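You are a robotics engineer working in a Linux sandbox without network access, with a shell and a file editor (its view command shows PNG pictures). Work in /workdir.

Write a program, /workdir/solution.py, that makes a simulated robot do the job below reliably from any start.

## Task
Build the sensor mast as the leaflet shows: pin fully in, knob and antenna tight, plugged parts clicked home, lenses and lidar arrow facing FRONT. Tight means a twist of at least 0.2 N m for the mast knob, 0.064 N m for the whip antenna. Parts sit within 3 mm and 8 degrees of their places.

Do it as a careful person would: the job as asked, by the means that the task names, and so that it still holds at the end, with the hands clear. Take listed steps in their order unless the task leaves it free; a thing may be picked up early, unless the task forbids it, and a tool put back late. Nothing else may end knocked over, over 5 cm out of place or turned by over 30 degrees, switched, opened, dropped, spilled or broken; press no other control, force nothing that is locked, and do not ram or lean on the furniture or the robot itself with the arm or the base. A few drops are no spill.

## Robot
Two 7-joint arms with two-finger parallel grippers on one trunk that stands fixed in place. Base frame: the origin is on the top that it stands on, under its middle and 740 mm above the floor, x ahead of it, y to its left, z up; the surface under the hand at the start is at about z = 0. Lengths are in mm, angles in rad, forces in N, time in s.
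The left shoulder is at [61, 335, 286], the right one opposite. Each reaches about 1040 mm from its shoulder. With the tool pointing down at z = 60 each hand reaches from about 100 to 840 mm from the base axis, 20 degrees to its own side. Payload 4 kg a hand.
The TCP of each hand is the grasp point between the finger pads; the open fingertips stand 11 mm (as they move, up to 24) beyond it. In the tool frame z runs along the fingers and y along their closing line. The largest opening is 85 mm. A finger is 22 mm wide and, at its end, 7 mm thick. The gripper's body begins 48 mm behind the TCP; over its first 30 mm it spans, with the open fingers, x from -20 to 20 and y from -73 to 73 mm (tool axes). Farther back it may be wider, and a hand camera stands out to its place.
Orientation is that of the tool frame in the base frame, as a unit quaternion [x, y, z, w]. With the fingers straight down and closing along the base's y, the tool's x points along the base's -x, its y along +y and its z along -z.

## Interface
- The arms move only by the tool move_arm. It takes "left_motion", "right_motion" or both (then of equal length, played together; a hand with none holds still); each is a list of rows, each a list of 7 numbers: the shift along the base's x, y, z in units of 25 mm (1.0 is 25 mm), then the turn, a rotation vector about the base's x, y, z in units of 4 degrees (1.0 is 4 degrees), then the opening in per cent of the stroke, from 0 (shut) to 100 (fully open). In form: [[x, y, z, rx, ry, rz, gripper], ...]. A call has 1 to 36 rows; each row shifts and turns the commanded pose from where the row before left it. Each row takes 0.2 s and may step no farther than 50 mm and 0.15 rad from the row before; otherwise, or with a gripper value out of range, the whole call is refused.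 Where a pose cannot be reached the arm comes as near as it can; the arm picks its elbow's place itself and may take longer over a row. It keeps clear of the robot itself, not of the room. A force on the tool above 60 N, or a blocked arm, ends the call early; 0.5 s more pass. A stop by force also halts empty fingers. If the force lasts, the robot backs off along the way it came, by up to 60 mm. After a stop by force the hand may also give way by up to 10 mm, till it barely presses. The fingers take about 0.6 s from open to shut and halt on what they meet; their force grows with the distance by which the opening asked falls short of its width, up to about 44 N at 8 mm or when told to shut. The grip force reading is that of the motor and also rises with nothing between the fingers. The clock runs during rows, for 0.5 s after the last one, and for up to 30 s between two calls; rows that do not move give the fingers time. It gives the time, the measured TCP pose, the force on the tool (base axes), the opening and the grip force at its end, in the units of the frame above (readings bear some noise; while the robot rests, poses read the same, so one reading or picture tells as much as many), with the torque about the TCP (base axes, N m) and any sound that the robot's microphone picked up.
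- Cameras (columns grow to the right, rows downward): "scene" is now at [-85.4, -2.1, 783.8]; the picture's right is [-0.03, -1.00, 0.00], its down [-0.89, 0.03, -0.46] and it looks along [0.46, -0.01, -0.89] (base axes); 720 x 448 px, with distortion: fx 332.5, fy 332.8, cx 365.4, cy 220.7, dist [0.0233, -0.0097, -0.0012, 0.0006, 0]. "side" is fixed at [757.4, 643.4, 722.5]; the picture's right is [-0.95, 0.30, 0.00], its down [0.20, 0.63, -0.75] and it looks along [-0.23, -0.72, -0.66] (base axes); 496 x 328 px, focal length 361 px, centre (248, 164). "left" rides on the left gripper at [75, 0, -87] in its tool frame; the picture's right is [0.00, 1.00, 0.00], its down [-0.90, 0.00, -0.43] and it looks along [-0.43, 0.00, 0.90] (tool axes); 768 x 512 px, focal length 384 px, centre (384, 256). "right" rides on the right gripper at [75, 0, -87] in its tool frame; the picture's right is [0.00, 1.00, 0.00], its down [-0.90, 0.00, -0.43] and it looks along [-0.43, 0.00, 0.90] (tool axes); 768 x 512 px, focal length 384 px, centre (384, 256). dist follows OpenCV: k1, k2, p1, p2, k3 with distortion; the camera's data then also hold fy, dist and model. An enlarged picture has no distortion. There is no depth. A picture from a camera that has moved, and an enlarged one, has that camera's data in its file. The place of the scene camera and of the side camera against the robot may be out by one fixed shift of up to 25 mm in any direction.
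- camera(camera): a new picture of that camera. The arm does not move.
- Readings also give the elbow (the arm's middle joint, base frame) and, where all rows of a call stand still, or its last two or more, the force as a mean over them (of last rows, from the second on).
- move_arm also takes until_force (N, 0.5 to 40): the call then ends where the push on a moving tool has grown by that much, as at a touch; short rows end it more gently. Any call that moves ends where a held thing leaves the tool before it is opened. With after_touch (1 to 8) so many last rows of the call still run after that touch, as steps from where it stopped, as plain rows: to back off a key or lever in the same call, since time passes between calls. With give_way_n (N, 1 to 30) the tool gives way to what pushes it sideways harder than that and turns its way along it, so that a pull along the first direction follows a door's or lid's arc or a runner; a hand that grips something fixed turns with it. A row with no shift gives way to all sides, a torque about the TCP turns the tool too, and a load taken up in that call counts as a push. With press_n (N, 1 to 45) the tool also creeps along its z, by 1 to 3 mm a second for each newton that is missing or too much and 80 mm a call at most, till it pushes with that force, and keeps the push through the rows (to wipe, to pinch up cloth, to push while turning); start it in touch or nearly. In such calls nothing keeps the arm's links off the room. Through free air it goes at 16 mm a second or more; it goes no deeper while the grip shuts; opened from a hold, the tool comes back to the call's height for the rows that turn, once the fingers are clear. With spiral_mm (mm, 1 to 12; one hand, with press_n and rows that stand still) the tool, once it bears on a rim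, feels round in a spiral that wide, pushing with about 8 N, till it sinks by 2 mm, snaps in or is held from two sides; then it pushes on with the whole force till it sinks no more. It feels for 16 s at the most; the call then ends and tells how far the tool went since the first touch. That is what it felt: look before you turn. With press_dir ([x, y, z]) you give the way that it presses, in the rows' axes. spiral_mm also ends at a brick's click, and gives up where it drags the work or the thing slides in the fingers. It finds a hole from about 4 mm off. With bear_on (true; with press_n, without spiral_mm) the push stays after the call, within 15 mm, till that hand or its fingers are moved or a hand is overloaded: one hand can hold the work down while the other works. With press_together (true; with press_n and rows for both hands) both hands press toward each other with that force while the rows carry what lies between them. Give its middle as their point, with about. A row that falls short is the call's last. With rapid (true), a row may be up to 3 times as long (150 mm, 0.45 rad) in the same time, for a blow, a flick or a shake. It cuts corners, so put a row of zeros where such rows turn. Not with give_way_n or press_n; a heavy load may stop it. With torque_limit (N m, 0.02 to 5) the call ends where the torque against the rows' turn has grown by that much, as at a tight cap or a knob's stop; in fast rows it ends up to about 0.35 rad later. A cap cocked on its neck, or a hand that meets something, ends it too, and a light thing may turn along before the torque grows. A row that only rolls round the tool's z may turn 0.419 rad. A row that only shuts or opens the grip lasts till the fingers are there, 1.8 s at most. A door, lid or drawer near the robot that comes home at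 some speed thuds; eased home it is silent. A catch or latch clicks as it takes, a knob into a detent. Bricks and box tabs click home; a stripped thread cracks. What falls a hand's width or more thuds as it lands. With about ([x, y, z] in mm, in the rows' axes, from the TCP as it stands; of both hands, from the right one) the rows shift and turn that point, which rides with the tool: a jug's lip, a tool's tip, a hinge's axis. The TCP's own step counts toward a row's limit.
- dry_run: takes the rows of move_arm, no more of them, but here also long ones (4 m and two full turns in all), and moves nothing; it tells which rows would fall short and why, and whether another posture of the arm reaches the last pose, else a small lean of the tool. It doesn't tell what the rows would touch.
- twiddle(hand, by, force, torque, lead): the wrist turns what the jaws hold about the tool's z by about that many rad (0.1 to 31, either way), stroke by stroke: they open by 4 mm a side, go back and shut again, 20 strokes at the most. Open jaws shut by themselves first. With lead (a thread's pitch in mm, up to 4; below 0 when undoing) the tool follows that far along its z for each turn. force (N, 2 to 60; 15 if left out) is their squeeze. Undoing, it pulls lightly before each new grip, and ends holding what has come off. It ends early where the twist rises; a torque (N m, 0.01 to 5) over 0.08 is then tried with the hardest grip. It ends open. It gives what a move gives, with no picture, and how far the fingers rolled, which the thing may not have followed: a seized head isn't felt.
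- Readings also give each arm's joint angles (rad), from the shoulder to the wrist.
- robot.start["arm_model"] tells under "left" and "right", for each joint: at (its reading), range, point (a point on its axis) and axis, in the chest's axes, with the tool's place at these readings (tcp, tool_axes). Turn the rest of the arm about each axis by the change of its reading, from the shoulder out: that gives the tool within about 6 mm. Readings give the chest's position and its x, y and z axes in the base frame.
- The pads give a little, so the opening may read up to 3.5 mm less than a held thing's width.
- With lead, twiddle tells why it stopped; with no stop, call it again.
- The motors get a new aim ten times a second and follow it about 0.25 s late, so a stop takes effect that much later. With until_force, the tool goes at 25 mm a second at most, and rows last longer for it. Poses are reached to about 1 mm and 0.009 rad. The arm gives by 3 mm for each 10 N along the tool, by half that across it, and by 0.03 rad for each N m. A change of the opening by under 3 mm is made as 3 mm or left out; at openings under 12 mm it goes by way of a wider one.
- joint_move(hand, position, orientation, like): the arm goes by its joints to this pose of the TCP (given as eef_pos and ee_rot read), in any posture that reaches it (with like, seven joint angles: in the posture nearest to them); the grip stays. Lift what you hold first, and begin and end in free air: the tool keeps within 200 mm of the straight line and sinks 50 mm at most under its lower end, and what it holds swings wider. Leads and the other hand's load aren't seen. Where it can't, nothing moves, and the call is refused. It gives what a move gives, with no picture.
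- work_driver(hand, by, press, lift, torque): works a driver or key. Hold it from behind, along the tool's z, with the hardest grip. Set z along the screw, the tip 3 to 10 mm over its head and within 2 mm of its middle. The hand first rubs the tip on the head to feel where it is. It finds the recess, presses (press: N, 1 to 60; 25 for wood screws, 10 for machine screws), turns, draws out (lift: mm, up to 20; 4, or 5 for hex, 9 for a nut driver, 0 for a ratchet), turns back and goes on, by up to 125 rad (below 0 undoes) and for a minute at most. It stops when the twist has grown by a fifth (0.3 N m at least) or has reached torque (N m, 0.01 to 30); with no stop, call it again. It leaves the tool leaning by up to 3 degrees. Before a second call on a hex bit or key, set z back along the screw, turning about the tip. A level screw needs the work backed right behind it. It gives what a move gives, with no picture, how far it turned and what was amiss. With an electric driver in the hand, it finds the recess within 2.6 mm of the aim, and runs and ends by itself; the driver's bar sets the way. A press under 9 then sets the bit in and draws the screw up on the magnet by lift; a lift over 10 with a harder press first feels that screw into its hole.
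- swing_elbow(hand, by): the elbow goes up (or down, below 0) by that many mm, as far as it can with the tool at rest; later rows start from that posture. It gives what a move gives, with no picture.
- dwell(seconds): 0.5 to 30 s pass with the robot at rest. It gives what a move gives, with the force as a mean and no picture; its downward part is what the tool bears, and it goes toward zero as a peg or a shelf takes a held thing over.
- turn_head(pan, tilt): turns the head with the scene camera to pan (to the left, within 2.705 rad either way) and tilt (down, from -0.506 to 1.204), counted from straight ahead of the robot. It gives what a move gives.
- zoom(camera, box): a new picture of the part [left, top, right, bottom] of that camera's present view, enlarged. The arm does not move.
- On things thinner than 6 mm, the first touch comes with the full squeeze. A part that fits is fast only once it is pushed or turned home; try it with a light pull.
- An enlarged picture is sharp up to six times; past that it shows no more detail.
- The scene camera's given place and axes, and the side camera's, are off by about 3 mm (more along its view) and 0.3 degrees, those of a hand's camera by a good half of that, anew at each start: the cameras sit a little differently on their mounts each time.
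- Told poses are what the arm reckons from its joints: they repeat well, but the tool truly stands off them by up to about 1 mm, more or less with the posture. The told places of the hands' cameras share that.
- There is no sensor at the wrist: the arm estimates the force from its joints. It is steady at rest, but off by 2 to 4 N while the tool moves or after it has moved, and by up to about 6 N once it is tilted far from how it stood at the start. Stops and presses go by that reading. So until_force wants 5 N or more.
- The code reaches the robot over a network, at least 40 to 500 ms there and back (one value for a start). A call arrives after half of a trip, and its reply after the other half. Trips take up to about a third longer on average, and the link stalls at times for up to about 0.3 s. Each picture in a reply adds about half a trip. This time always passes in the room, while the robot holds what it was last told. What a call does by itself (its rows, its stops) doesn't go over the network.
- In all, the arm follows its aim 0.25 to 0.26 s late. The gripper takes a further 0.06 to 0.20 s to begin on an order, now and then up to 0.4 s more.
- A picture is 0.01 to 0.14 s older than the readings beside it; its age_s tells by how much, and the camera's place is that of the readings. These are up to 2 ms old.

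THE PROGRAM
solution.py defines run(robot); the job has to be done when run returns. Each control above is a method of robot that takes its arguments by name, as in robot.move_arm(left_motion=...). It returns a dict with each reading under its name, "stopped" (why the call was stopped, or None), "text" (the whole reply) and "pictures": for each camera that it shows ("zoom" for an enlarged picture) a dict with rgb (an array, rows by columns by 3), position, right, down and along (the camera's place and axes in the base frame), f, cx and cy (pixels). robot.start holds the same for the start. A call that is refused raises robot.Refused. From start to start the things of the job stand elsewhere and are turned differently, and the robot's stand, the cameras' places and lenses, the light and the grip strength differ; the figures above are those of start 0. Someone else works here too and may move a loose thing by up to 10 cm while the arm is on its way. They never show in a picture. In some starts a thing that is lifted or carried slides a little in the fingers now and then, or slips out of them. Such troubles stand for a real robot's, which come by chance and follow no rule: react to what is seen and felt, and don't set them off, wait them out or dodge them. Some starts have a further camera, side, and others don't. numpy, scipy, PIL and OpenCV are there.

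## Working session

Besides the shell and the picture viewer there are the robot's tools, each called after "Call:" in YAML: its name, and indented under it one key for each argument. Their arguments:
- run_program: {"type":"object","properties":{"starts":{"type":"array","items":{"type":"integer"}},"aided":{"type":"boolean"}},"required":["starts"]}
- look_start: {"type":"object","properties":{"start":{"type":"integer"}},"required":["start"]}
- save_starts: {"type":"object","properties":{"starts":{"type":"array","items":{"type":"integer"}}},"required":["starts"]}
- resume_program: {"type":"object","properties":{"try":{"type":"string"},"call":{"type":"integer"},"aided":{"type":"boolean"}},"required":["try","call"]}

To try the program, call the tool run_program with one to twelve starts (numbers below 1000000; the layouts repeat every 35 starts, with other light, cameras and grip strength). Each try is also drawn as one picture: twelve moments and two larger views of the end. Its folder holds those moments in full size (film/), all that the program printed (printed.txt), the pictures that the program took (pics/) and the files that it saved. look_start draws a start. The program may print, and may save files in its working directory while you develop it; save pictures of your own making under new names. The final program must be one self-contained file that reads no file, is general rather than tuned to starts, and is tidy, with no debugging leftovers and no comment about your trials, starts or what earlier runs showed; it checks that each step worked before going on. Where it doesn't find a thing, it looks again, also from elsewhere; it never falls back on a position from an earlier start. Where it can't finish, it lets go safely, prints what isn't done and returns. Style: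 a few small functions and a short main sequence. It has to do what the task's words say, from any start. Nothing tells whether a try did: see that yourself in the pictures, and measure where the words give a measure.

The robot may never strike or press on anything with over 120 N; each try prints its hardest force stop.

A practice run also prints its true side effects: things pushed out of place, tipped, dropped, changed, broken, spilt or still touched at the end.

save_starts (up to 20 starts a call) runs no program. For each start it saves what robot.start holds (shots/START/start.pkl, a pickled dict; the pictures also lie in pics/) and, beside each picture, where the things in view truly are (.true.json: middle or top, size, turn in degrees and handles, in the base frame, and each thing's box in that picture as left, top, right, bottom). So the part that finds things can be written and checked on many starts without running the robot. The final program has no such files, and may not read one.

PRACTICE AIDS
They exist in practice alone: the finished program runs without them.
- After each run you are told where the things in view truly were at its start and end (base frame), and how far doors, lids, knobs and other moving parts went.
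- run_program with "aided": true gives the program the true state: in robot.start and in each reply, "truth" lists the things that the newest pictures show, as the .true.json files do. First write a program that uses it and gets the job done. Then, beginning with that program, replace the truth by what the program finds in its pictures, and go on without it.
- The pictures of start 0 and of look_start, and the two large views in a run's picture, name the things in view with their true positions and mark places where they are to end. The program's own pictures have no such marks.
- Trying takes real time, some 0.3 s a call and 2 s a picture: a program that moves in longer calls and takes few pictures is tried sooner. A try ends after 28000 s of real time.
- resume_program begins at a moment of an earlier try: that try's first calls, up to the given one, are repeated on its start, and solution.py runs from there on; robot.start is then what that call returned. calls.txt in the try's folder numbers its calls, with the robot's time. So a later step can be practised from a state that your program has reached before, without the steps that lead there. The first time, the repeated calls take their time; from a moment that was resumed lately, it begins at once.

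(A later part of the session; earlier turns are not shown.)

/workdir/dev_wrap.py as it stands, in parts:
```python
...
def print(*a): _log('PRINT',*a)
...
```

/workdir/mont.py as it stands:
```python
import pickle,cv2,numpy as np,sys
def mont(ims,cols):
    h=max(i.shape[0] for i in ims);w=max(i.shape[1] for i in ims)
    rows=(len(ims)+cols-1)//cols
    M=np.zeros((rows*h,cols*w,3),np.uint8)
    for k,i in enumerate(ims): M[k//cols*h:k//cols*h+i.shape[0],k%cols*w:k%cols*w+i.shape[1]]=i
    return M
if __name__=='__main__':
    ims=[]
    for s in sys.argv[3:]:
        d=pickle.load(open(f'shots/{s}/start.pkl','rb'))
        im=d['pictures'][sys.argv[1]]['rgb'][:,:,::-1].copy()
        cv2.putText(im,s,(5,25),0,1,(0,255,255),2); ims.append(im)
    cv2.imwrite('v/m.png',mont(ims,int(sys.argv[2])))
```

View /workdir/runs/039_start193/film.png

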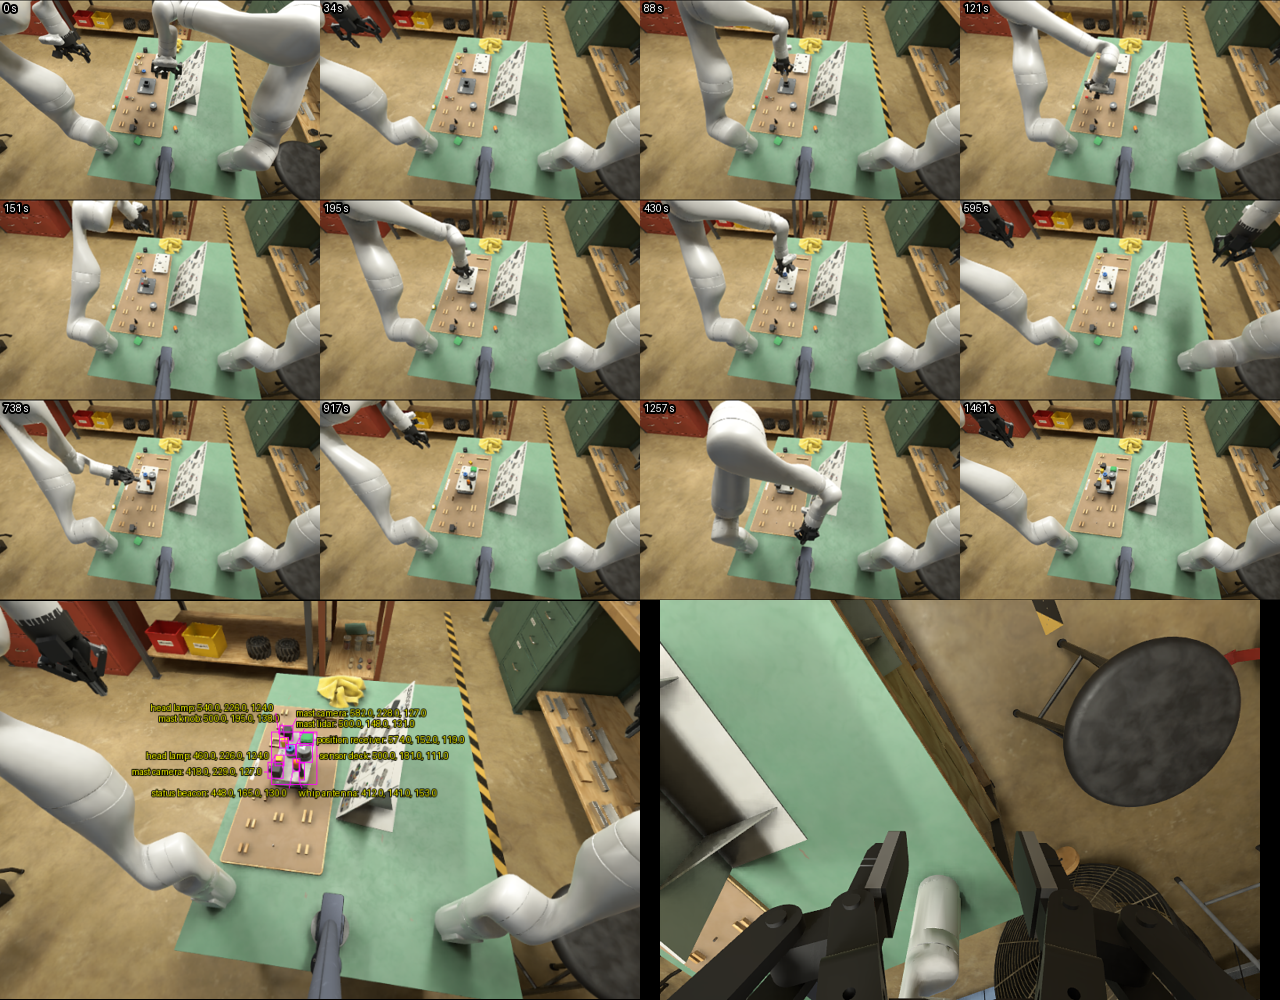

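Call:
run_program:
  starts: [194,195,196,197,198,200,201,202,203,204,205,206]

```text
start 194: the program ran to its end; ended at 1430 s after 524 calls; force stops 0; side effects: none; picture: runs/040_start194/film.png
truly, at the start (base frame, mm): square mast middle [658.0, -28.0, 66.0], turned 135.0 degrees; lock pin middle [474.0, 149.0, 28.0], turned 135.0 degrees; sensor deck middle [605.0, -227.0, 30.0], turned 135.0 degrees; mast lidar middle [354.0, 51.0, 35.0], turned -88.0 degrees; mast knob middle [631.0, -67.0, 23.0], turned -81.0 degrees; whip antenna middle [293.0, 209.0, 47.0], turned 135.0 degrees; mast camera middle [805.0, -232.0, 21.0], turned 124.0 degrees; mast camera middle [359.0, 315.0, 32.0], turned -104.0 degrees; head lamp middle [711.0, -136.0, 22.0], turned 36.0 degrees; head lamp middle [473.0, 217.0, 22.0], turned 85.0 degrees; position receiver middle [128.0, 165.0, 14.0], turned -99.0 degrees; status beacon middle [418.0, 197.0, 22.0], turned 115.0 degrees; mast leaflet middle [315.0, -262.0, 133.0], turned 135.0 degrees; mast foot middle [491.0, -4.0, 36.0], turned 135.0 degrees; mast kit board middle [495.0, 0.0, 15.0], turned 135.0 degrees; duster middle [739.0, -448.0, 17.0], its own corners [[742.0, -491.0, 1.0], [631.0, -429.0, 4.0], [651.0, -409.0, 1.0], [844.0, -404.0, 2.0]], 33% lying open
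truly, at the end (base frame, mm): square mast middle [491.0, -4.0, 81.0], turned 136.0 degrees; lock pin middle [497.0, 2.0, 42.0], turned 135.0 degrees; sensor deck middle [481.0, -14.0, 111.0], turned 135.0 degrees; mast lidar middle [458.0, -37.0, 131.0], turned 135.0 degrees; mast knob middle [491.0, -4.0, 138.0], turned -68.0 degrees; whip antenna middle [391.0, 20.0, 153.0], turned 104.0 degrees; mast camera middle [573.0, -38.0, 127.0], turned 136.0 degrees; mast camera middle [457.0, 78.0, 127.0], turned 135.0 degrees; head lamp middle [542.0, -10.0, 124.0], turned 135.0 degrees; head lamp middle [485.0, 47.0, 124.0], turned 135.0 degrees; position receiver middle [514.0, -86.0, 119.0], turned -135.0 degrees; status beacon middle [433.0, 11.0, 130.0], turned 66.0 degrees
lidar: it slid in the fingers
camera: it no longer lies where it was
The sensor mast is built.

start 195: the program ran to its end; ended at 1141 s after 438 calls; force stops 0; side effects: none; picture: runs/040_start195/film.png
truly, at the start (base frame, mm): square mast middle [645.0, -285.0, 66.0], turned 90.0 degrees; lock pin middle [641.0, -30.0, 28.0], turned 90.0 degrees; sensor deck middle [467.0, -388.0, 30.0], turned 90.0 degrees; mast lidar middle [465.0, 25.0, 38.0], turned 90.0 degrees; mast knob middle [580.0, -285.0, 23.0], turned 90.0 degrees; whip antenna middle [555.0, 140.0, 47.0], turned 90.0 degrees; mast camera middle [585.0, -402.0, 32.0], turned 90.0 degrees; mast camera middle [448.0, 236.0, 21.0], turned -110.0 degrees; head lamp middle [641.0, -495.0, 22.0], turned 159.0 degrees; head lamp middle [683.0, 50.0, 22.0], turned -165.0 degrees; position receiver middle [583.0, 203.0, 24.0], turned 36.0 degrees; status beacon middle [603.0, 107.0, 22.0], turned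 -127.0 degrees; mast leaflet middle [260.0, -253.0, 133.0], turned 94.0 degrees; mast foot middle [545.0, -150.0, 36.0], turned 90.0 degrees; mast kit board middle [550.0, -150.0, 15.0], turned 90.0 degrees; duster middle [406.0, -639.0, 17.0], its own corners [[378.0, -672.0, 1.0], [343.0, -549.0, 4.0], [372.0, -549.0, 1.0], [511.0, -683.0, 2.0]], 33% lying open
truly, at the end (base frame, mm): square mast middle [545.0, -150.0, 81.0], turned 89.0 degrees; lock pin middle [553.0, -150.0, 42.0], turned 88.0 degrees; sensor deck middle [531.0, -150.0, 111.0], turned 89.0 degrees; mast lidar middle [498.0, -149.0, 131.0], turned 89.0 degrees; mast knob middle [545.0, -150.0, 138.0], turned 96.0 degrees; whip antenna middle [492.0, -61.0, 153.0], turned 60.0 degrees; mast camera middle [577.0, -232.0, 127.0], turned 89.0 degrees; mast camera middle [580.0, -68.0, 127.0], turned 89.0 degrees; head lamp middle [577.0, -110.0, 124.0], turned 90.0 degrees; head lamp middle [576.0, -190.0, 124.0], turned 89.0 degrees; position receiver middle [502.0, -223.0, 119.0], turned -1.0 degrees; status beacon middle [516.0, -97.0, 130.0], turned 108.0 degrees; duster middle [406.0, -639.0, 17.0], its own corners [[378.0, -672.0, 1.0], [343.0, -549.0, 4.0], [372.0, -549.0, 1.0], [511.0, -683.0, 2.0]], 33% lying open
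beacon: it slipped out of the fingers
lamp: the fingers did not close on it as planned
The sensor mast is built.

start 196: the program ran to its end; ended at 1224 s after 420 calls; force stops 0; side effects: none; picture: runs/040_start196/film.png
truly, at the start (base frame, mm): square mast middle [695.0, -335.0, 66.0], turned 90.0 degrees; lock pin middle [690.0, -80.0, 28.0], turned 90.0 degrees; sensor deck middle [517.0, -438.0, 30.0], turned 90.0 degrees; mast lidar middle [543.0, -30.0, 35.0], turned -98.0 degrees; mast knob middle [649.0, -337.0, 23.0], turned -13.0 degrees; whip antenna middle [605.0, 90.0, 47.0], turned 90.0 degrees; mast camera middle [704.0, -555.0, 32.0], turned 154.0 degrees; mast camera middle [593.0, 159.0, 32.0], turned 88.0 degrees; head lamp middle [608.0, -516.0, 22.0], turned 88.0 degrees; head lamp middle [490.0, 40.0, 22.0], turned 144.0 degrees; position receiver middle [699.0, 203.0, 13.0], turned 170.0 degrees; status beacon middle [560.0, 67.0, 22.0], turned -163.0 degrees; mast leaflet middle [291.0, -212.0, 133.0], turned 83.0 degrees; mast foot middle [595.0, -200.0, 36.0], turned 90.0 degrees; mast kit board middle [600.0, -200.0, 15.0], turned 90.0 degrees; duster middle [456.0, -689.0, 17.0], its own corners [[428.0, -722.0, 1.0], [393.0, -599.0, 4.0], [422.0, -599.0, 1.0], [561.0, -733.0, 2.0]], 33% lying open
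truly, at the end (base frame, mm): square mast middle [595.0, -200.0, 81.0], turned 90.0 degrees; lock pin middle [603.0, -200.0, 42.0], turned 88.0 degrees; sensor deck middle [581.0, -200.0, 111.0], turned 90.0 degrees; mast lidar middle [548.0, -199.0, 131.0], turned 90.0 degrees; mast knob middle [595.0, -200.0, 138.0], turned -24.0 degrees; whip antenna middle [541.0, -111.0, 153.0], turned 58.0 degrees; mast camera middle [628.0, -282.0, 127.0], turned 90.0 degrees; mast camera middle [629.0, -118.0, 127.0], turned 90.0 degrees; head lamp middle [626.0, -240.0, 124.0], turned 89.0 degrees; head lamp middle [627.0, -160.0, 124.0], turned 90.0 degrees; position receiver middle [552.0, -274.0, 119.0], turned 89.0 degrees; status beacon middle [565.0, -148.0, 130.0], turned 68.0 degrees; duster middle [456.0, -689.0, 17.0], its own corners [[428.0, -722.0, 1.0], [393.0, -599.0, 4.0], [422.0, -599.0, 1.0], [561.0, -733.0, 2.0]], 33% lying open
The sensor mast is built.

start 197: the program ran to its end; ended at 1262 s after 427 calls; force stops 0; side effects: none; picture: runs/040_start197/film.png
truly, at the start (base frame, mm): square mast middle [658.0, -28.0, 66.0], turned 135.0 degrees; lock pin middle [474.0, 149.0, 28.0], turned 135.0 degrees; sensor deck middle [605.0, -227.0, 30.0], turned 135.0 degrees; mast lidar middle [336.0, 38.0, 37.0], turned 119.0 degrees; mast knob middle [636.0, -78.0, 23.0], turned 13.0 degrees; whip antenna middle [294.0, 209.0, 47.0], turned 135.0 degrees; mast camera middle [808.0, -248.0, 21.0], turned 28.0 degrees; mast camera middle [191.0, 129.0, 33.0], turned -134.0 degrees; head lamp middle [702.0, -117.0, 22.0], turned -144.0 degrees; head lamp middle [251.0, 224.0, 22.0], turned 156.0 degrees; position receiver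 middle [296.0, 116.0, 24.0], turned 160.0 degrees; status beacon middle [338.0, 227.0, 22.0], turned 91.0 degrees; mast leaflet middle [288.0, -222.0, 133.0], turned 142.0 degrees; mast foot middle [491.0, -4.0, 36.0], turned 135.0 degrees; mast kit board middle [495.0, 0.0, 15.0], turned 135.0 degrees
truly, at the end (base frame, mm): square mast middle [491.0, -4.0, 81.0], turned 134.0 degrees; lock pin middle [497.0, 2.0, 42.0], turned 134.0 degrees; sensor deck middle [481.0, -13.0, 111.0], turned 134.0 degrees; mast lidar middle [457.0, -36.0, 131.0], turned 134.0 degrees; mast knob middle [491.0, -4.0, 138.0], turned -2.0 degrees; whip antenna middle [391.0, 22.0, 153.0], turned 131.0 degrees; mast camera middle [572.0, -40.0, 127.0], turned 133.0 degrees; mast camera middle [458.0, 79.0, 127.0], turned 135.0 degrees; head lamp middle [542.0, -11.0, 124.0], turned 134.0 degrees; head lamp middle [486.0, 47.0, 124.0], turned 134.0 degrees; position receiver middle [512.0, -86.0, 119.0], turned -136.0 degrees; status beacon middle [433.0, 13.0, 130.0], turned 74.0 degrees
The sensor mast is built.

start 198: the program ran to its end; ended at 1116 s after 417 calls; force stops 0; side effects: none; picture: runs/040_start198/film.png
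truly, at the start (base frame, mm): square mast middle [658.0, 42.0, 66.0], turned 135.0 degrees; lock pin middle [474.0, 219.0, 28.0], turned 135.0 degrees; sensor deck middle [605.0, -156.0, 30.0], turned 135.0 degrees; mast lidar middle [311.0, 134.0, 38.0], turned 135.0 degrees; mast knob middle [638.0, -6.0, 23.0], turned -127.0 degrees; whip antenna middle [294.0, 279.0, 47.0], turned 135.0 degrees; mast camera middle [806.0, -169.0, 21.0], turned 48.0 degrees; mast camera middle [195.0, 154.0, 32.0], turned -108.0 degrees; head lamp middle [686.0, -69.0, 22.0], turned 20.0 degrees; head lamp middle [479.0, 309.0, 22.0], turned 51.0 degrees; position receiver middle [254.0, 365.0, 14.0], turned -164.0 degrees; status beacon middle [301.0, 410.0, 16.0], turned 169.0 degrees; mast leaflet middle [281.0, -150.0, 133.0], turned 133.0 degrees; mast foot middle [491.0, 67.0, 36.0], turned 135.0 degrees; mast kit board middle [495.0, 71.0, 15.0], turned 135.0 degrees
truly, at the end (base frame, mm): square mast middle [492.0, 67.0, 81.0], turned 135.0 degrees; lock pin middle [497.0, 73.0, 42.0], turned 134.0 degrees; sensor deck middle [482.0, 57.0, 111.0], turned 135.0 degrees; mast lidar middle [458.0, 34.0, 131.0], turned 135.0 degrees; mast knob middle [492.0, 67.0, 138.0], turned -128.0 degrees; whip antenna middle [391.0, 92.0, 153.0], turned 95.0 degrees; mast camera middle [457.0, 149.0, 127.0], turned 134.0 degrees; mast camera middle [573.0, 33.0, 127.0], turned 135.0 degrees; head lamp middle [542.0, 61.0, 124.0], turned 135.0 degrees; head lamp middle [486.0, 118.0, 124.0], turned 136.0 degrees; position receiver middle [514.0, -15.0, 119.0], turned 135.0 degrees; status beacon middle [434.0, 83.0, 130.0], turned 80.0 degrees
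The sensor mast is built.

start 200: the program ran to its end; ended at 1269 s after 454 calls; force stops 0; side effects: none; picture: runs/040_start200/film.png
truly, at the start (base frame, mm): square mast middle [695.0, -335.0, 66.0], turned 90.0 degrees; lock pin middle [691.0, -80.0, 28.0], turned 90.0 degrees; sensor deck middle [517.0, -438.0, 30.0], turned 90.0 degrees; mast lidar middle [515.0, -25.0, 38.0], turned 90.0 degrees; mast knob middle [613.0, -351.0, 23.0], turned -31.0 degrees; whip antenna middle [605.0, 90.0, 47.0], turned 90.0 degrees; mast camera middle [635.0, -441.0, 32.0], turned -62.0 degrees; mast camera middle [658.0, -1.0, 34.0], turned -73.0 degrees; head lamp middle [619.0, -522.0, 22.0], turned -97.0 degrees; head lamp middle [568.0, 200.0, 11.0], turned -153.0 degrees; position receiver middle [758.0, 12.0, 24.0], turned -156.0 degrees; status beacon middle [511.0, 189.0, 11.0], turned 108.0 degrees; mast leaflet middle [293.0, -246.0, 133.0], turned 100.0 degrees; mast foot middle [595.0, -200.0, 36.0], turned 90.0 degrees; mast kit board middle [600.0, -200.0, 15.0], turned 90.0 degrees
truly, at the end (base frame, mm): square mast middle [595.0, -200.0, 81.0], turned 90.0 degrees; lock pin middle [603.0, -200.0, 42.0], turned 89.0 degrees; sensor deck middle [581.0, -200.0, 111.0], turned 90.0 degrees; mast lidar middle [548.0, -200.0, 131.0], turned 90.0 degrees; mast knob middle [595.0, -200.0, 138.0], turned -40.0 degrees; whip antenna middle [541.0, -112.0, 153.0], turned 60.0 degrees; mast camera middle [628.0, -283.0, 127.0], turned 88.0 degrees; mast camera middle [629.0, -119.0, 127.0], turned 90.0 degrees; head lamp middle [626.0, -241.0, 124.0], turned 89.0 degrees; head lamp middle [627.0, -161.0, 124.0], turned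 91.0 degrees; position receiver middle [553.0, -274.0, 119.0], turned 179.0 degrees; status beacon middle [565.0, -148.0, 130.0], turned -166.0 degrees; duster middle [456.0, -689.0, 17.0], its own corners [[428.0, -722.0, 1.0], [393.0, -599.0, 4.0], [422.0, -599.0, 1.0], [561.0, -733.0, 2.0]], 33% lying open
The sensor mast is built.

start 201: the program ran to its end; ended at 1282 s after 483 calls; force stops 0; side effects: none; picture: runs/040_start201/film.png
truly, at the start (base frame, mm): square mast middle [658.0, -28.0, 66.0], turned 135.0 degrees; lock pin middle [474.0, 149.0, 28.0], turned 135.0 degrees; sensor deck middle [605.0, -227.0, 30.0], turned 135.0 degrees; mast lidar middle [316.0, 85.0, 38.0], turned 47.0 degrees; mast knob middle [627.0, -70.0, 23.0], turned -60.0 degrees; whip antenna middle [293.0, 209.0, 47.0], turned 135.0 degrees; mast camera middle [753.0, -196.0, 32.0], turned -8.0 degrees; mast camera middle [324.0, 333.0, 32.0], turned -99.0 degrees; head lamp middle [798.0, -231.0, 11.0], turned 2.0 degrees; head lamp middle [377.0, 200.0, 22.0], turned -40.0 degrees; position receiver middle [196.0, 74.0, 24.0], turned 153.0 degrees; status beacon middle [190.0, 186.0, 22.0], turned -44.0 degrees; mast foot middle [491.0, -4.0, 36.0], turned 135.0 degrees; mast leaflet middle [269.0, -224.0, 133.0], turned 137.0 degrees; mast kit board middle [495.0, 0.0, 15.0], turned 135.0 degrees
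truly, at the end (base frame, mm): square mast middle [492.0, -4.0, 81.0], turned 136.0 degrees; lock pin middle [497.0, 2.0, 42.0], turned 135.0 degrees; sensor deck middle [482.0, -14.0, 111.0], turned 136.0 degrees; mast lidar middle [459.0, -38.0, 131.0], turned 136.0 degrees; mast knob middle [492.0, -4.0, 138.0], turned -67.0 degrees; whip antenna middle [391.0, 18.0, 153.0], turned 122.0 degrees; mast camera middle [456.0, 77.0, 127.0], turned 136.0 degrees; mast camera middle [574.0, -37.0, 127.0], turned 136.0 degrees; head lamp middle [543.0, -9.0, 124.0], turned 135.0 degrees; head lamp middle [485.0, 46.0, 124.0], turned 136.0 degrees; position receiver middle [516.0, -86.0, 119.0], turned 136.0 degrees; status beacon middle [434.0, 11.0, 130.0], turned 109.0 degrees
pin: it slipped out of the fingers
The sensor mast is built.

start 202: the program ran to its end; ended at 1812 s after 709 calls; force stops 0; side effects: none; picture: runs/040_start202/film.png
truly, at the start (base frame, mm): square mast middle [635.0, 295.0, 66.0], turned -180.0 degrees; lock pin middle [380.0, 291.0, 28.0], turned 180.0 degrees; sensor deck middle [738.0, 117.0, 30.0], turned 180.0 degrees; mast lidar middle [325.0, 115.0, 38.0], turned 180.0 degrees; mast knob middle [635.0, 230.0, 23.0], turned 180.0 degrees; whip antenna middle [210.0, 205.0, 47.0], turned 180.0 degrees; mast camera middle [800.0, 255.0, 32.0], turned 110.0 degrees; mast camera middle [103.0, 82.0, 20.0], turned 121.0 degrees; head lamp middle [792.0, 367.0, 20.0], turned 110.0 degrees; head lamp middle [255.0, 332.0, 22.0], turned -22.0 degrees; position receiver middle [114.0, 201.0, 13.0], turned 92.0 degrees; status beacon middle [335.0, 358.0, 22.0], turned -149.0 degrees; mast leaflet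 middle [448.0, -114.0, 133.0], turned -169.0 degrees; mast foot middle [500.0, 195.0, 36.0], turned 180.0 degrees; mast kit board middle [500.0, 200.0, 15.0], turned 180.0 degrees
truly, at the end (base frame, mm): square mast middle [501.0, 194.0, 81.0], turned -180.0 degrees; lock pin middle [500.0, 203.0, 42.0], turned 179.0 degrees; sensor deck middle [501.0, 180.0, 111.0], turned 179.0 degrees; mast lidar middle [500.0, 147.0, 131.0], turned 179.0 degrees; mast knob middle [501.0, 194.0, 138.0], turned 176.0 degrees; whip antenna middle [412.0, 142.0, 153.0], turned 150.0 degrees; mast camera middle [583.0, 227.0, 127.0], turned -180.0 degrees; mast camera middle [419.0, 229.0, 127.0], turned -180.0 degrees; head lamp middle [541.0, 225.0, 124.0], turned 180.0 degrees; head lamp middle [461.0, 227.0, 124.0], turned -179.0 degrees; position receiver middle [574.0, 152.0, 119.0], turned -1.0 degrees; status beacon middle [448.0, 165.0, 130.0], turned 114.0 degrees
pin: it slipped out of the fingers
deck: it slipped out of the fingers
deck: it slipped out of the fingers
deck: the foot is not where it was
beacon: it slipped out of the fingers
lamp: the fingers did not close on it as planned
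lamp: the fingers did not close on it as planned
The sensor mast is built.

start 203: the program ran to its end; ended at 1369 s after 489 calls; force stops 0; side effects: none; picture: runs/040_start203/film.png
truly, at the start (base frame, mm): square mast middle [658.0, -28.0, 66.0], turned 135.0 degrees; lock pin middle [474.0, 149.0, 28.0], turned 135.0 degrees; sensor deck middle [605.0, -227.0, 30.0], turned 135.0 degrees; mast lidar middle [311.0, 64.0, 38.0], turned 135.0 degrees; mast knob middle [612.0, -74.0, 23.0], turned 135.0 degrees; whip antenna middle [293.0, 209.0, 47.0], turned 135.0 degrees; mast camera middle [881.0, -151.0, 21.0], turned 171.0 degrees; mast camera middle [166.0, 174.0, 32.0], turned -26.0 degrees; head lamp middle [697.0, -195.0, 22.0], turned -138.0 degrees; head lamp middle [371.0, 98.0, 22.0], turned 6.0 degrees; position receiver middle [284.0, 363.0, 13.0], turned 98.0 degrees; status beacon middle [385.0, 176.0, 22.0], turned -96.0 degrees; mast foot middle [491.0, -4.0, 36.0], turned 135.0 degrees; mast kit board middle [495.0, 0.0, 15.0], turned 135.0 degrees; mast leaflet middle [238.0, -165.0, 133.0], turned 138.0 degrees; duster middle [739.0, -448.0, 17.0], its own corners [[742.0, -491.0, 1.0], [631.0, -429.0, 4.0], [651.0, -409.0, 1.0], [844.0, -404.0, 2.0]], 33% lying open
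truly, at the end (base frame, mm): square mast middle [492.0, -4.0, 81.0], turned 135.0 degrees; lock pin middle [497.0, 2.0, 42.0], turned 135.0 degrees; sensor deck middle [482.0, -14.0, 111.0], turned 135.0 degrees; mast lidar middle [458.0, -38.0, 131.0], turned 135.0 degrees; mast knob middle [492.0, -4.0, 138.0], turned 140.0 degrees; whip antenna middle [391.0, 20.0, 153.0], turned 109.0 degrees; mast camera middle [457.0, 78.0, 127.0], turned 135.0 degrees; mast camera middle [573.0, -38.0, 127.0], turned 134.0 degrees; head lamp middle [542.0, -10.0, 124.0], turned 135.0 degrees; head lamp middle [485.0, 47.0, 124.0], turned 134.0 degrees; position receiver middle [514.0, -86.0, 119.0], turned 135.0 degrees; status beacon middle [433.0, 12.0, 130.0], turned 91.0 degrees
deck: the fingers met something on their way to it
The sensor mast is built.

start 204: the program ran to its end; ended at 1236 s after 453 calls; force stops 0; side effects: none; picture: runs/040_start204/film.png
truly, at the start (base frame, mm): square mast middle [658.0, -28.0, 66.0], turned 135.0 degrees; lock pin middle [474.0, 149.0, 28.0], turned 135.0 degrees; sensor deck middle [605.0, -227.0, 30.0], turned 135.0 degrees; mast lidar middle [311.0, 64.0, 38.0], turned 135.0 degrees; mast knob middle [612.0, -74.0, 23.0], turned 135.0 degrees; whip antenna middle [293.0, 209.0, 47.0], turned 135.0 degrees; mast camera middle [737.0, -135.0, 32.0], turned -115.0 degrees; mast camera middle [374.0, 332.0, 32.0], turned 112.0 degrees; head lamp middle [838.0, -199.0, 11.0], turned 76.0 degrees; head lamp middle [198.0, 196.0, 22.0], turned 131.0 degrees; position receiver middle [238.0, 95.0, 24.0], turned -46.0 degrees; status beacon middle [508.0, 211.0, 22.0], turned 108.0 degrees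; mast leaflet middle [262.0, -215.0, 133.0], turned 145.0 degrees; mast foot middle [491.0, -4.0, 36.0], turned 135.0 degrees; mast kit board middle [495.0, 0.0, 15.0], turned 135.0 degrees
truly, at the end (base frame, mm): square mast middle [491.0, -4.0, 81.0], turned 135.0 degrees; lock pin middle [497.0, 2.0, 42.0], turned 133.0 degrees; sensor deck middle [481.0, -13.0, 111.0], turned 135.0 degrees; mast lidar middle [457.0, -37.0, 131.0], turned 135.0 degrees; mast knob middle [491.0, -4.0, 138.0], turned 122.0 degrees; whip antenna middle [391.0, 21.0, 153.0], turned 108.0 degrees; mast camera middle [573.0, -39.0, 127.0], turned 134.0 degrees; mast camera middle [457.0, 78.0, 127.0], turned 135.0 degrees; head lamp middle [542.0, -10.0, 124.0], turned 135.0 degrees; head lamp middle [485.0, 47.0, 124.0], turned 135.0 degrees; position receiver middle [513.0, -86.0, 119.0], turned -45.0 degrees; status beacon middle [433.0, 12.0, 130.0], turned 89.0 degrees
The sensor mast is built.

start 205: the program ran to its end; ended at 1365 s after 500 calls; force stops 0; side effects: none; picture: runs/040_start205/film.png
truly, at the start (base frame, mm): square mast middle [635.0, 295.0, 66.0], turned -180.0 degrees; lock pin middle [380.0, 291.0, 28.0], turned 180.0 degrees; sensor deck middle [738.0, 117.0, 30.0], turned -180.0 degrees; mast lidar middle [325.0, 115.0, 38.0], turned 180.0 degrees; mast knob middle [635.0, 230.0, 23.0], turned -180.0 degrees; whip antenna middle [210.0, 205.0, 47.0], turned -180.0 degrees; mast camera middle [768.0, 305.0, 32.0], turned 90.0 degrees; mast camera middle [58.0, 233.0, 21.0], turned -65.0 degrees; head lamp middle [748.0, 359.0, 22.0], turned 78.0 degrees; head lamp middle [197.0, 388.0, 13.0], turned 93.0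 degrees; position receiver middle [267.0, 219.0, 24.0], turned 78.0 degrees; status beacon middle [179.0, 160.0, 22.0], turned -66.0 degrees; mast leaflet middle [419.0, -105.0, 133.0], turned -172.0 degrees; mast foot middle [500.0, 195.0, 36.0], turned 180.0 degrees; mast kit board middle [500.0, 200.0, 15.0], turned 180.0 degrees
truly, at the end (base frame, mm): square mast middle [500.0, 194.0, 81.0], turned 180.0 degrees; lock pin middle [500.0, 203.0, 42.0], turned 179.0 degrees; sensor deck middle [499.0, 180.0, 111.0], turned 179.0 degrees; mast lidar middle [499.0, 147.0, 131.0], turned 179.0 degrees; mast knob middle [500.0, 194.0, 138.0], turned 171.0 degrees; whip antenna middle [411.0, 141.0, 153.0], turned 167.0 degrees; mast camera middle [418.0, 229.0, 127.0], turned 179.0 degrees; mast camera middle [582.0, 226.0, 127.0], turned 179.0 degrees; head lamp middle [540.0, 225.0, 124.0], turned 179.0 degrees; head lamp middle [460.0, 226.0, 124.0], turned -180.0 degrees; position receiver middle [573.0, 151.0, 119.0], turned 180.0 degrees; status beacon middle [447.0, 165.0, 130.0], turned 122.0 degrees
The sensor mast is built.

start 206: the program ran to its end; ended at 1197 s after 440 calls; force stops 0; side effects: none; picture: runs/040_start206/film.png
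truly, at the start (base frame, mm): square mast middle [658.0, -28.0, 66.0], turned 135.0 degrees; lock pin middle [474.0, 149.0, 28.0], turned 135.0 degrees; sensor deck middle [605.0, -227.0, 30.0], turned 135.0 degrees; mast lidar middle [311.0, 64.0, 38.0], turned 135.0 degrees; mast knob middle [610.0, -97.0, 23.0], turned 138.0 degrees; whip antenna middle [293.0, 209.0, 47.0], turned 135.0 degrees; mast camera middle [736.0, -118.0, 32.0], turned -133.0 degrees; mast camera middle [347.0, 232.0, 32.0], turned 7.0 degrees; head lamp middle [848.0, -185.0, 13.0], turned -48.0 degrees; head lamp middle [307.0, 346.0, 11.0], turned -48.0 degrees; position receiver middle [485.0, 258.0, 14.0], turned -78.0 degrees; status beacon middle [269.0, 23.0, 22.0], turned -61.0 degrees; mast leaflet middle [254.0, -196.0, 133.0], turned 127.0 degrees; mast foot middle [491.0, -4.0, 36.0], turned 135.0 degrees; mast kit board middle [495.0, 0.0, 15.0], turned 135.0 degrees
truly, at the end (base frame, mm): square mast middle [491.0, -4.0, 81.0], turned 135.0 degrees; lock pin middle [497.0, 2.0, 42.0], turned 135.0 degrees; sensor deck middle [482.0, -14.0, 111.0], turned 135.0 degrees; mast lidar middle [458.0, -38.0, 131.0], turned 135.0 degrees; mast knob middle [491.0, -4.0, 138.0], turned 125.0 degrees; whip antenna middle [391.0, 19.0, 153.0], turned 94.0 degrees; mast camera middle [574.0, -38.0, 127.0], turned 135.0 degrees; mast camera middle [457.0, 77.0, 127.0], turned 134.0 degrees; head lamp middle [542.0, -10.0, 124.0], turned 136.0 degrees; head lamp middle [486.0, 46.0, 124.0], turned 136.0 degrees; position receiver middle [515.0, -86.0, 119.0], turned -135.0 degrees; status beacon middle [434.0, 11.0, 130.0], turned 53.0 degrees
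deck: the fingers did not close on it as planned
The sensor mast is built.
```

```bash
cd /workdir; cmp solution.py runs/040_start202/solution.py && cmp solution.py runs/039_start182/solution.py && cmp solution.py final_039.py && echo same; python - <<'E'
import glob,cv2,numpy as np
from mont import mont
ims=[]
for r in ('040_start202','040_start203','040_start206','039_start191'):
    p=sorted(glob.glob(f'runs/{r}/pics/*.png'))
    print(r,len(p),[x.split('/')[-1] for x in p[-4:]])
    ims+= [cv2.resize(cv2.imread(x),(480,320)) for x in p[-3:]]
cv2.imwrite('v/m.png',np.vstack([np.hstack(ims[i:i+3]) for i in range(0,12,3)]))
E
```

```text
same
040_start202 178 ['738_zoom.png', '746_left.png', '747_zoom.png', '751_left.png']
040_start203 123 ['504_zoom.png', '512_right.png', '513_zoom.png', '517_right.png']
040_start206 112 ['455_zoom.png', '464_right.png', '465_zoom.png', '468_right.png']
039_start191 136 ['586_zoom.png', '594_left.png', '595_zoom.png', '598_left.png']
```

View /workdir/v/m.png

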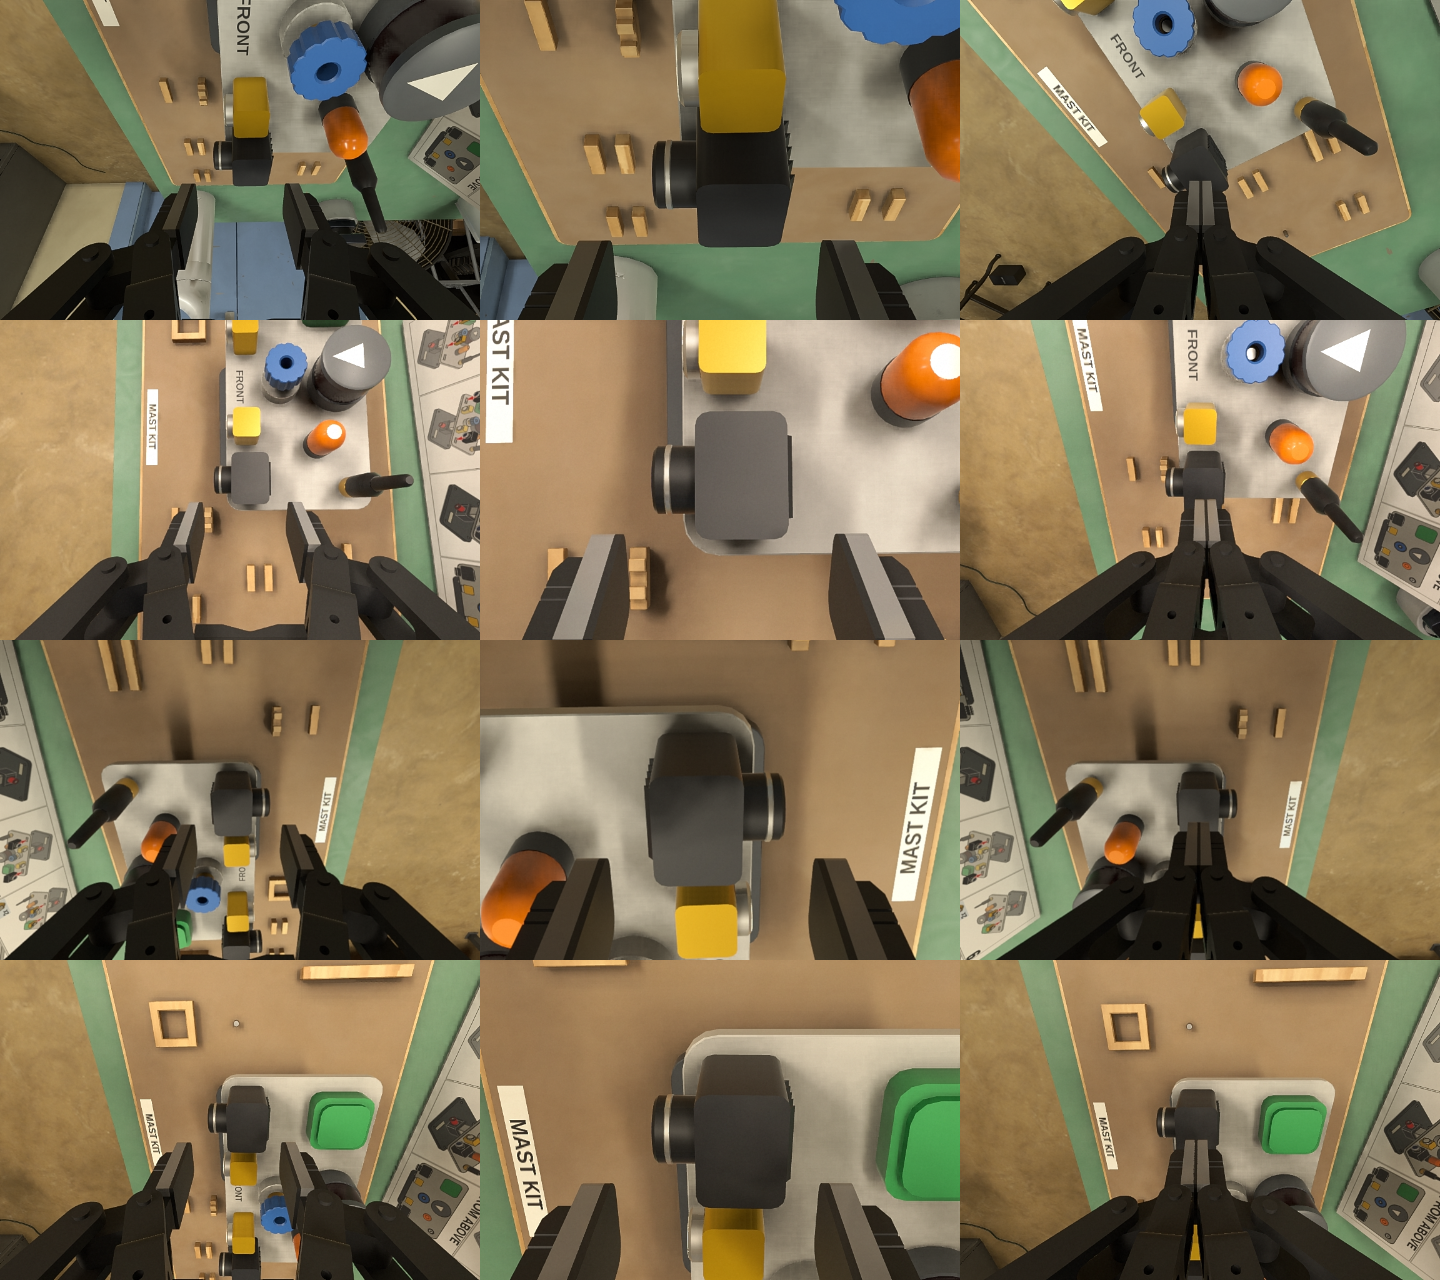

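View /workdir/runs/040_start202/film.png

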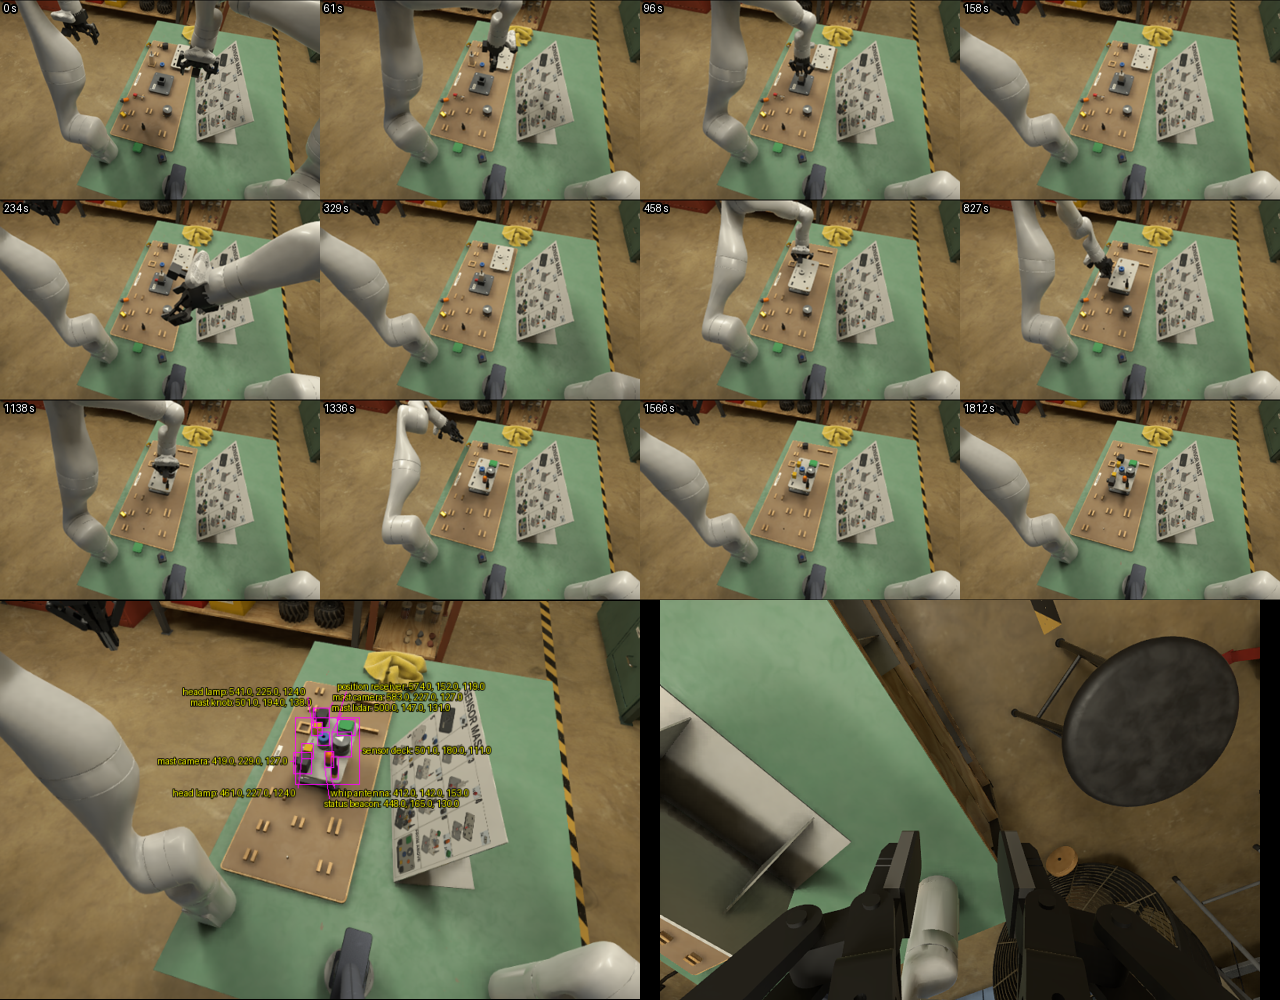

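```bash
cd /workdir && cat runs/039_*/printed.txt runs/040_*/printed.txt | sed 's/^[a-z ]*: //' | sort | uniq -c; echo; grep -l "slipped out" runs/039_*/printed.txt runs/040_*/printed.txt | wc -l; cmp solution.py final_039.py && echo "final in place"; grep -n "^import\|^from" solution.py; grep -c "open(\|truth\|pickle" solution.py; wc -l solution.py
```

```text
     24 The sensor mast is built.
      5 it no longer lies where it was
      2 it slid in the fingers
     11 it slipped out of the fingers
      4 the fingers did not close on it as planned
      1 the fingers met something on their way to it
      1 the foot is not where it was
      1 there is no room to grip it

8
final in place
2:import contextlib
3:import itertools
4:from dataclasses import dataclass, replace
5:from functools import cached_property, lru_cache, reduce
7:import cv2
8:import numpy as np
9:from scipy.spatial import ConvexHull
10:from scipy.spatial.transform import Rotation
0
1862 solution.py
```

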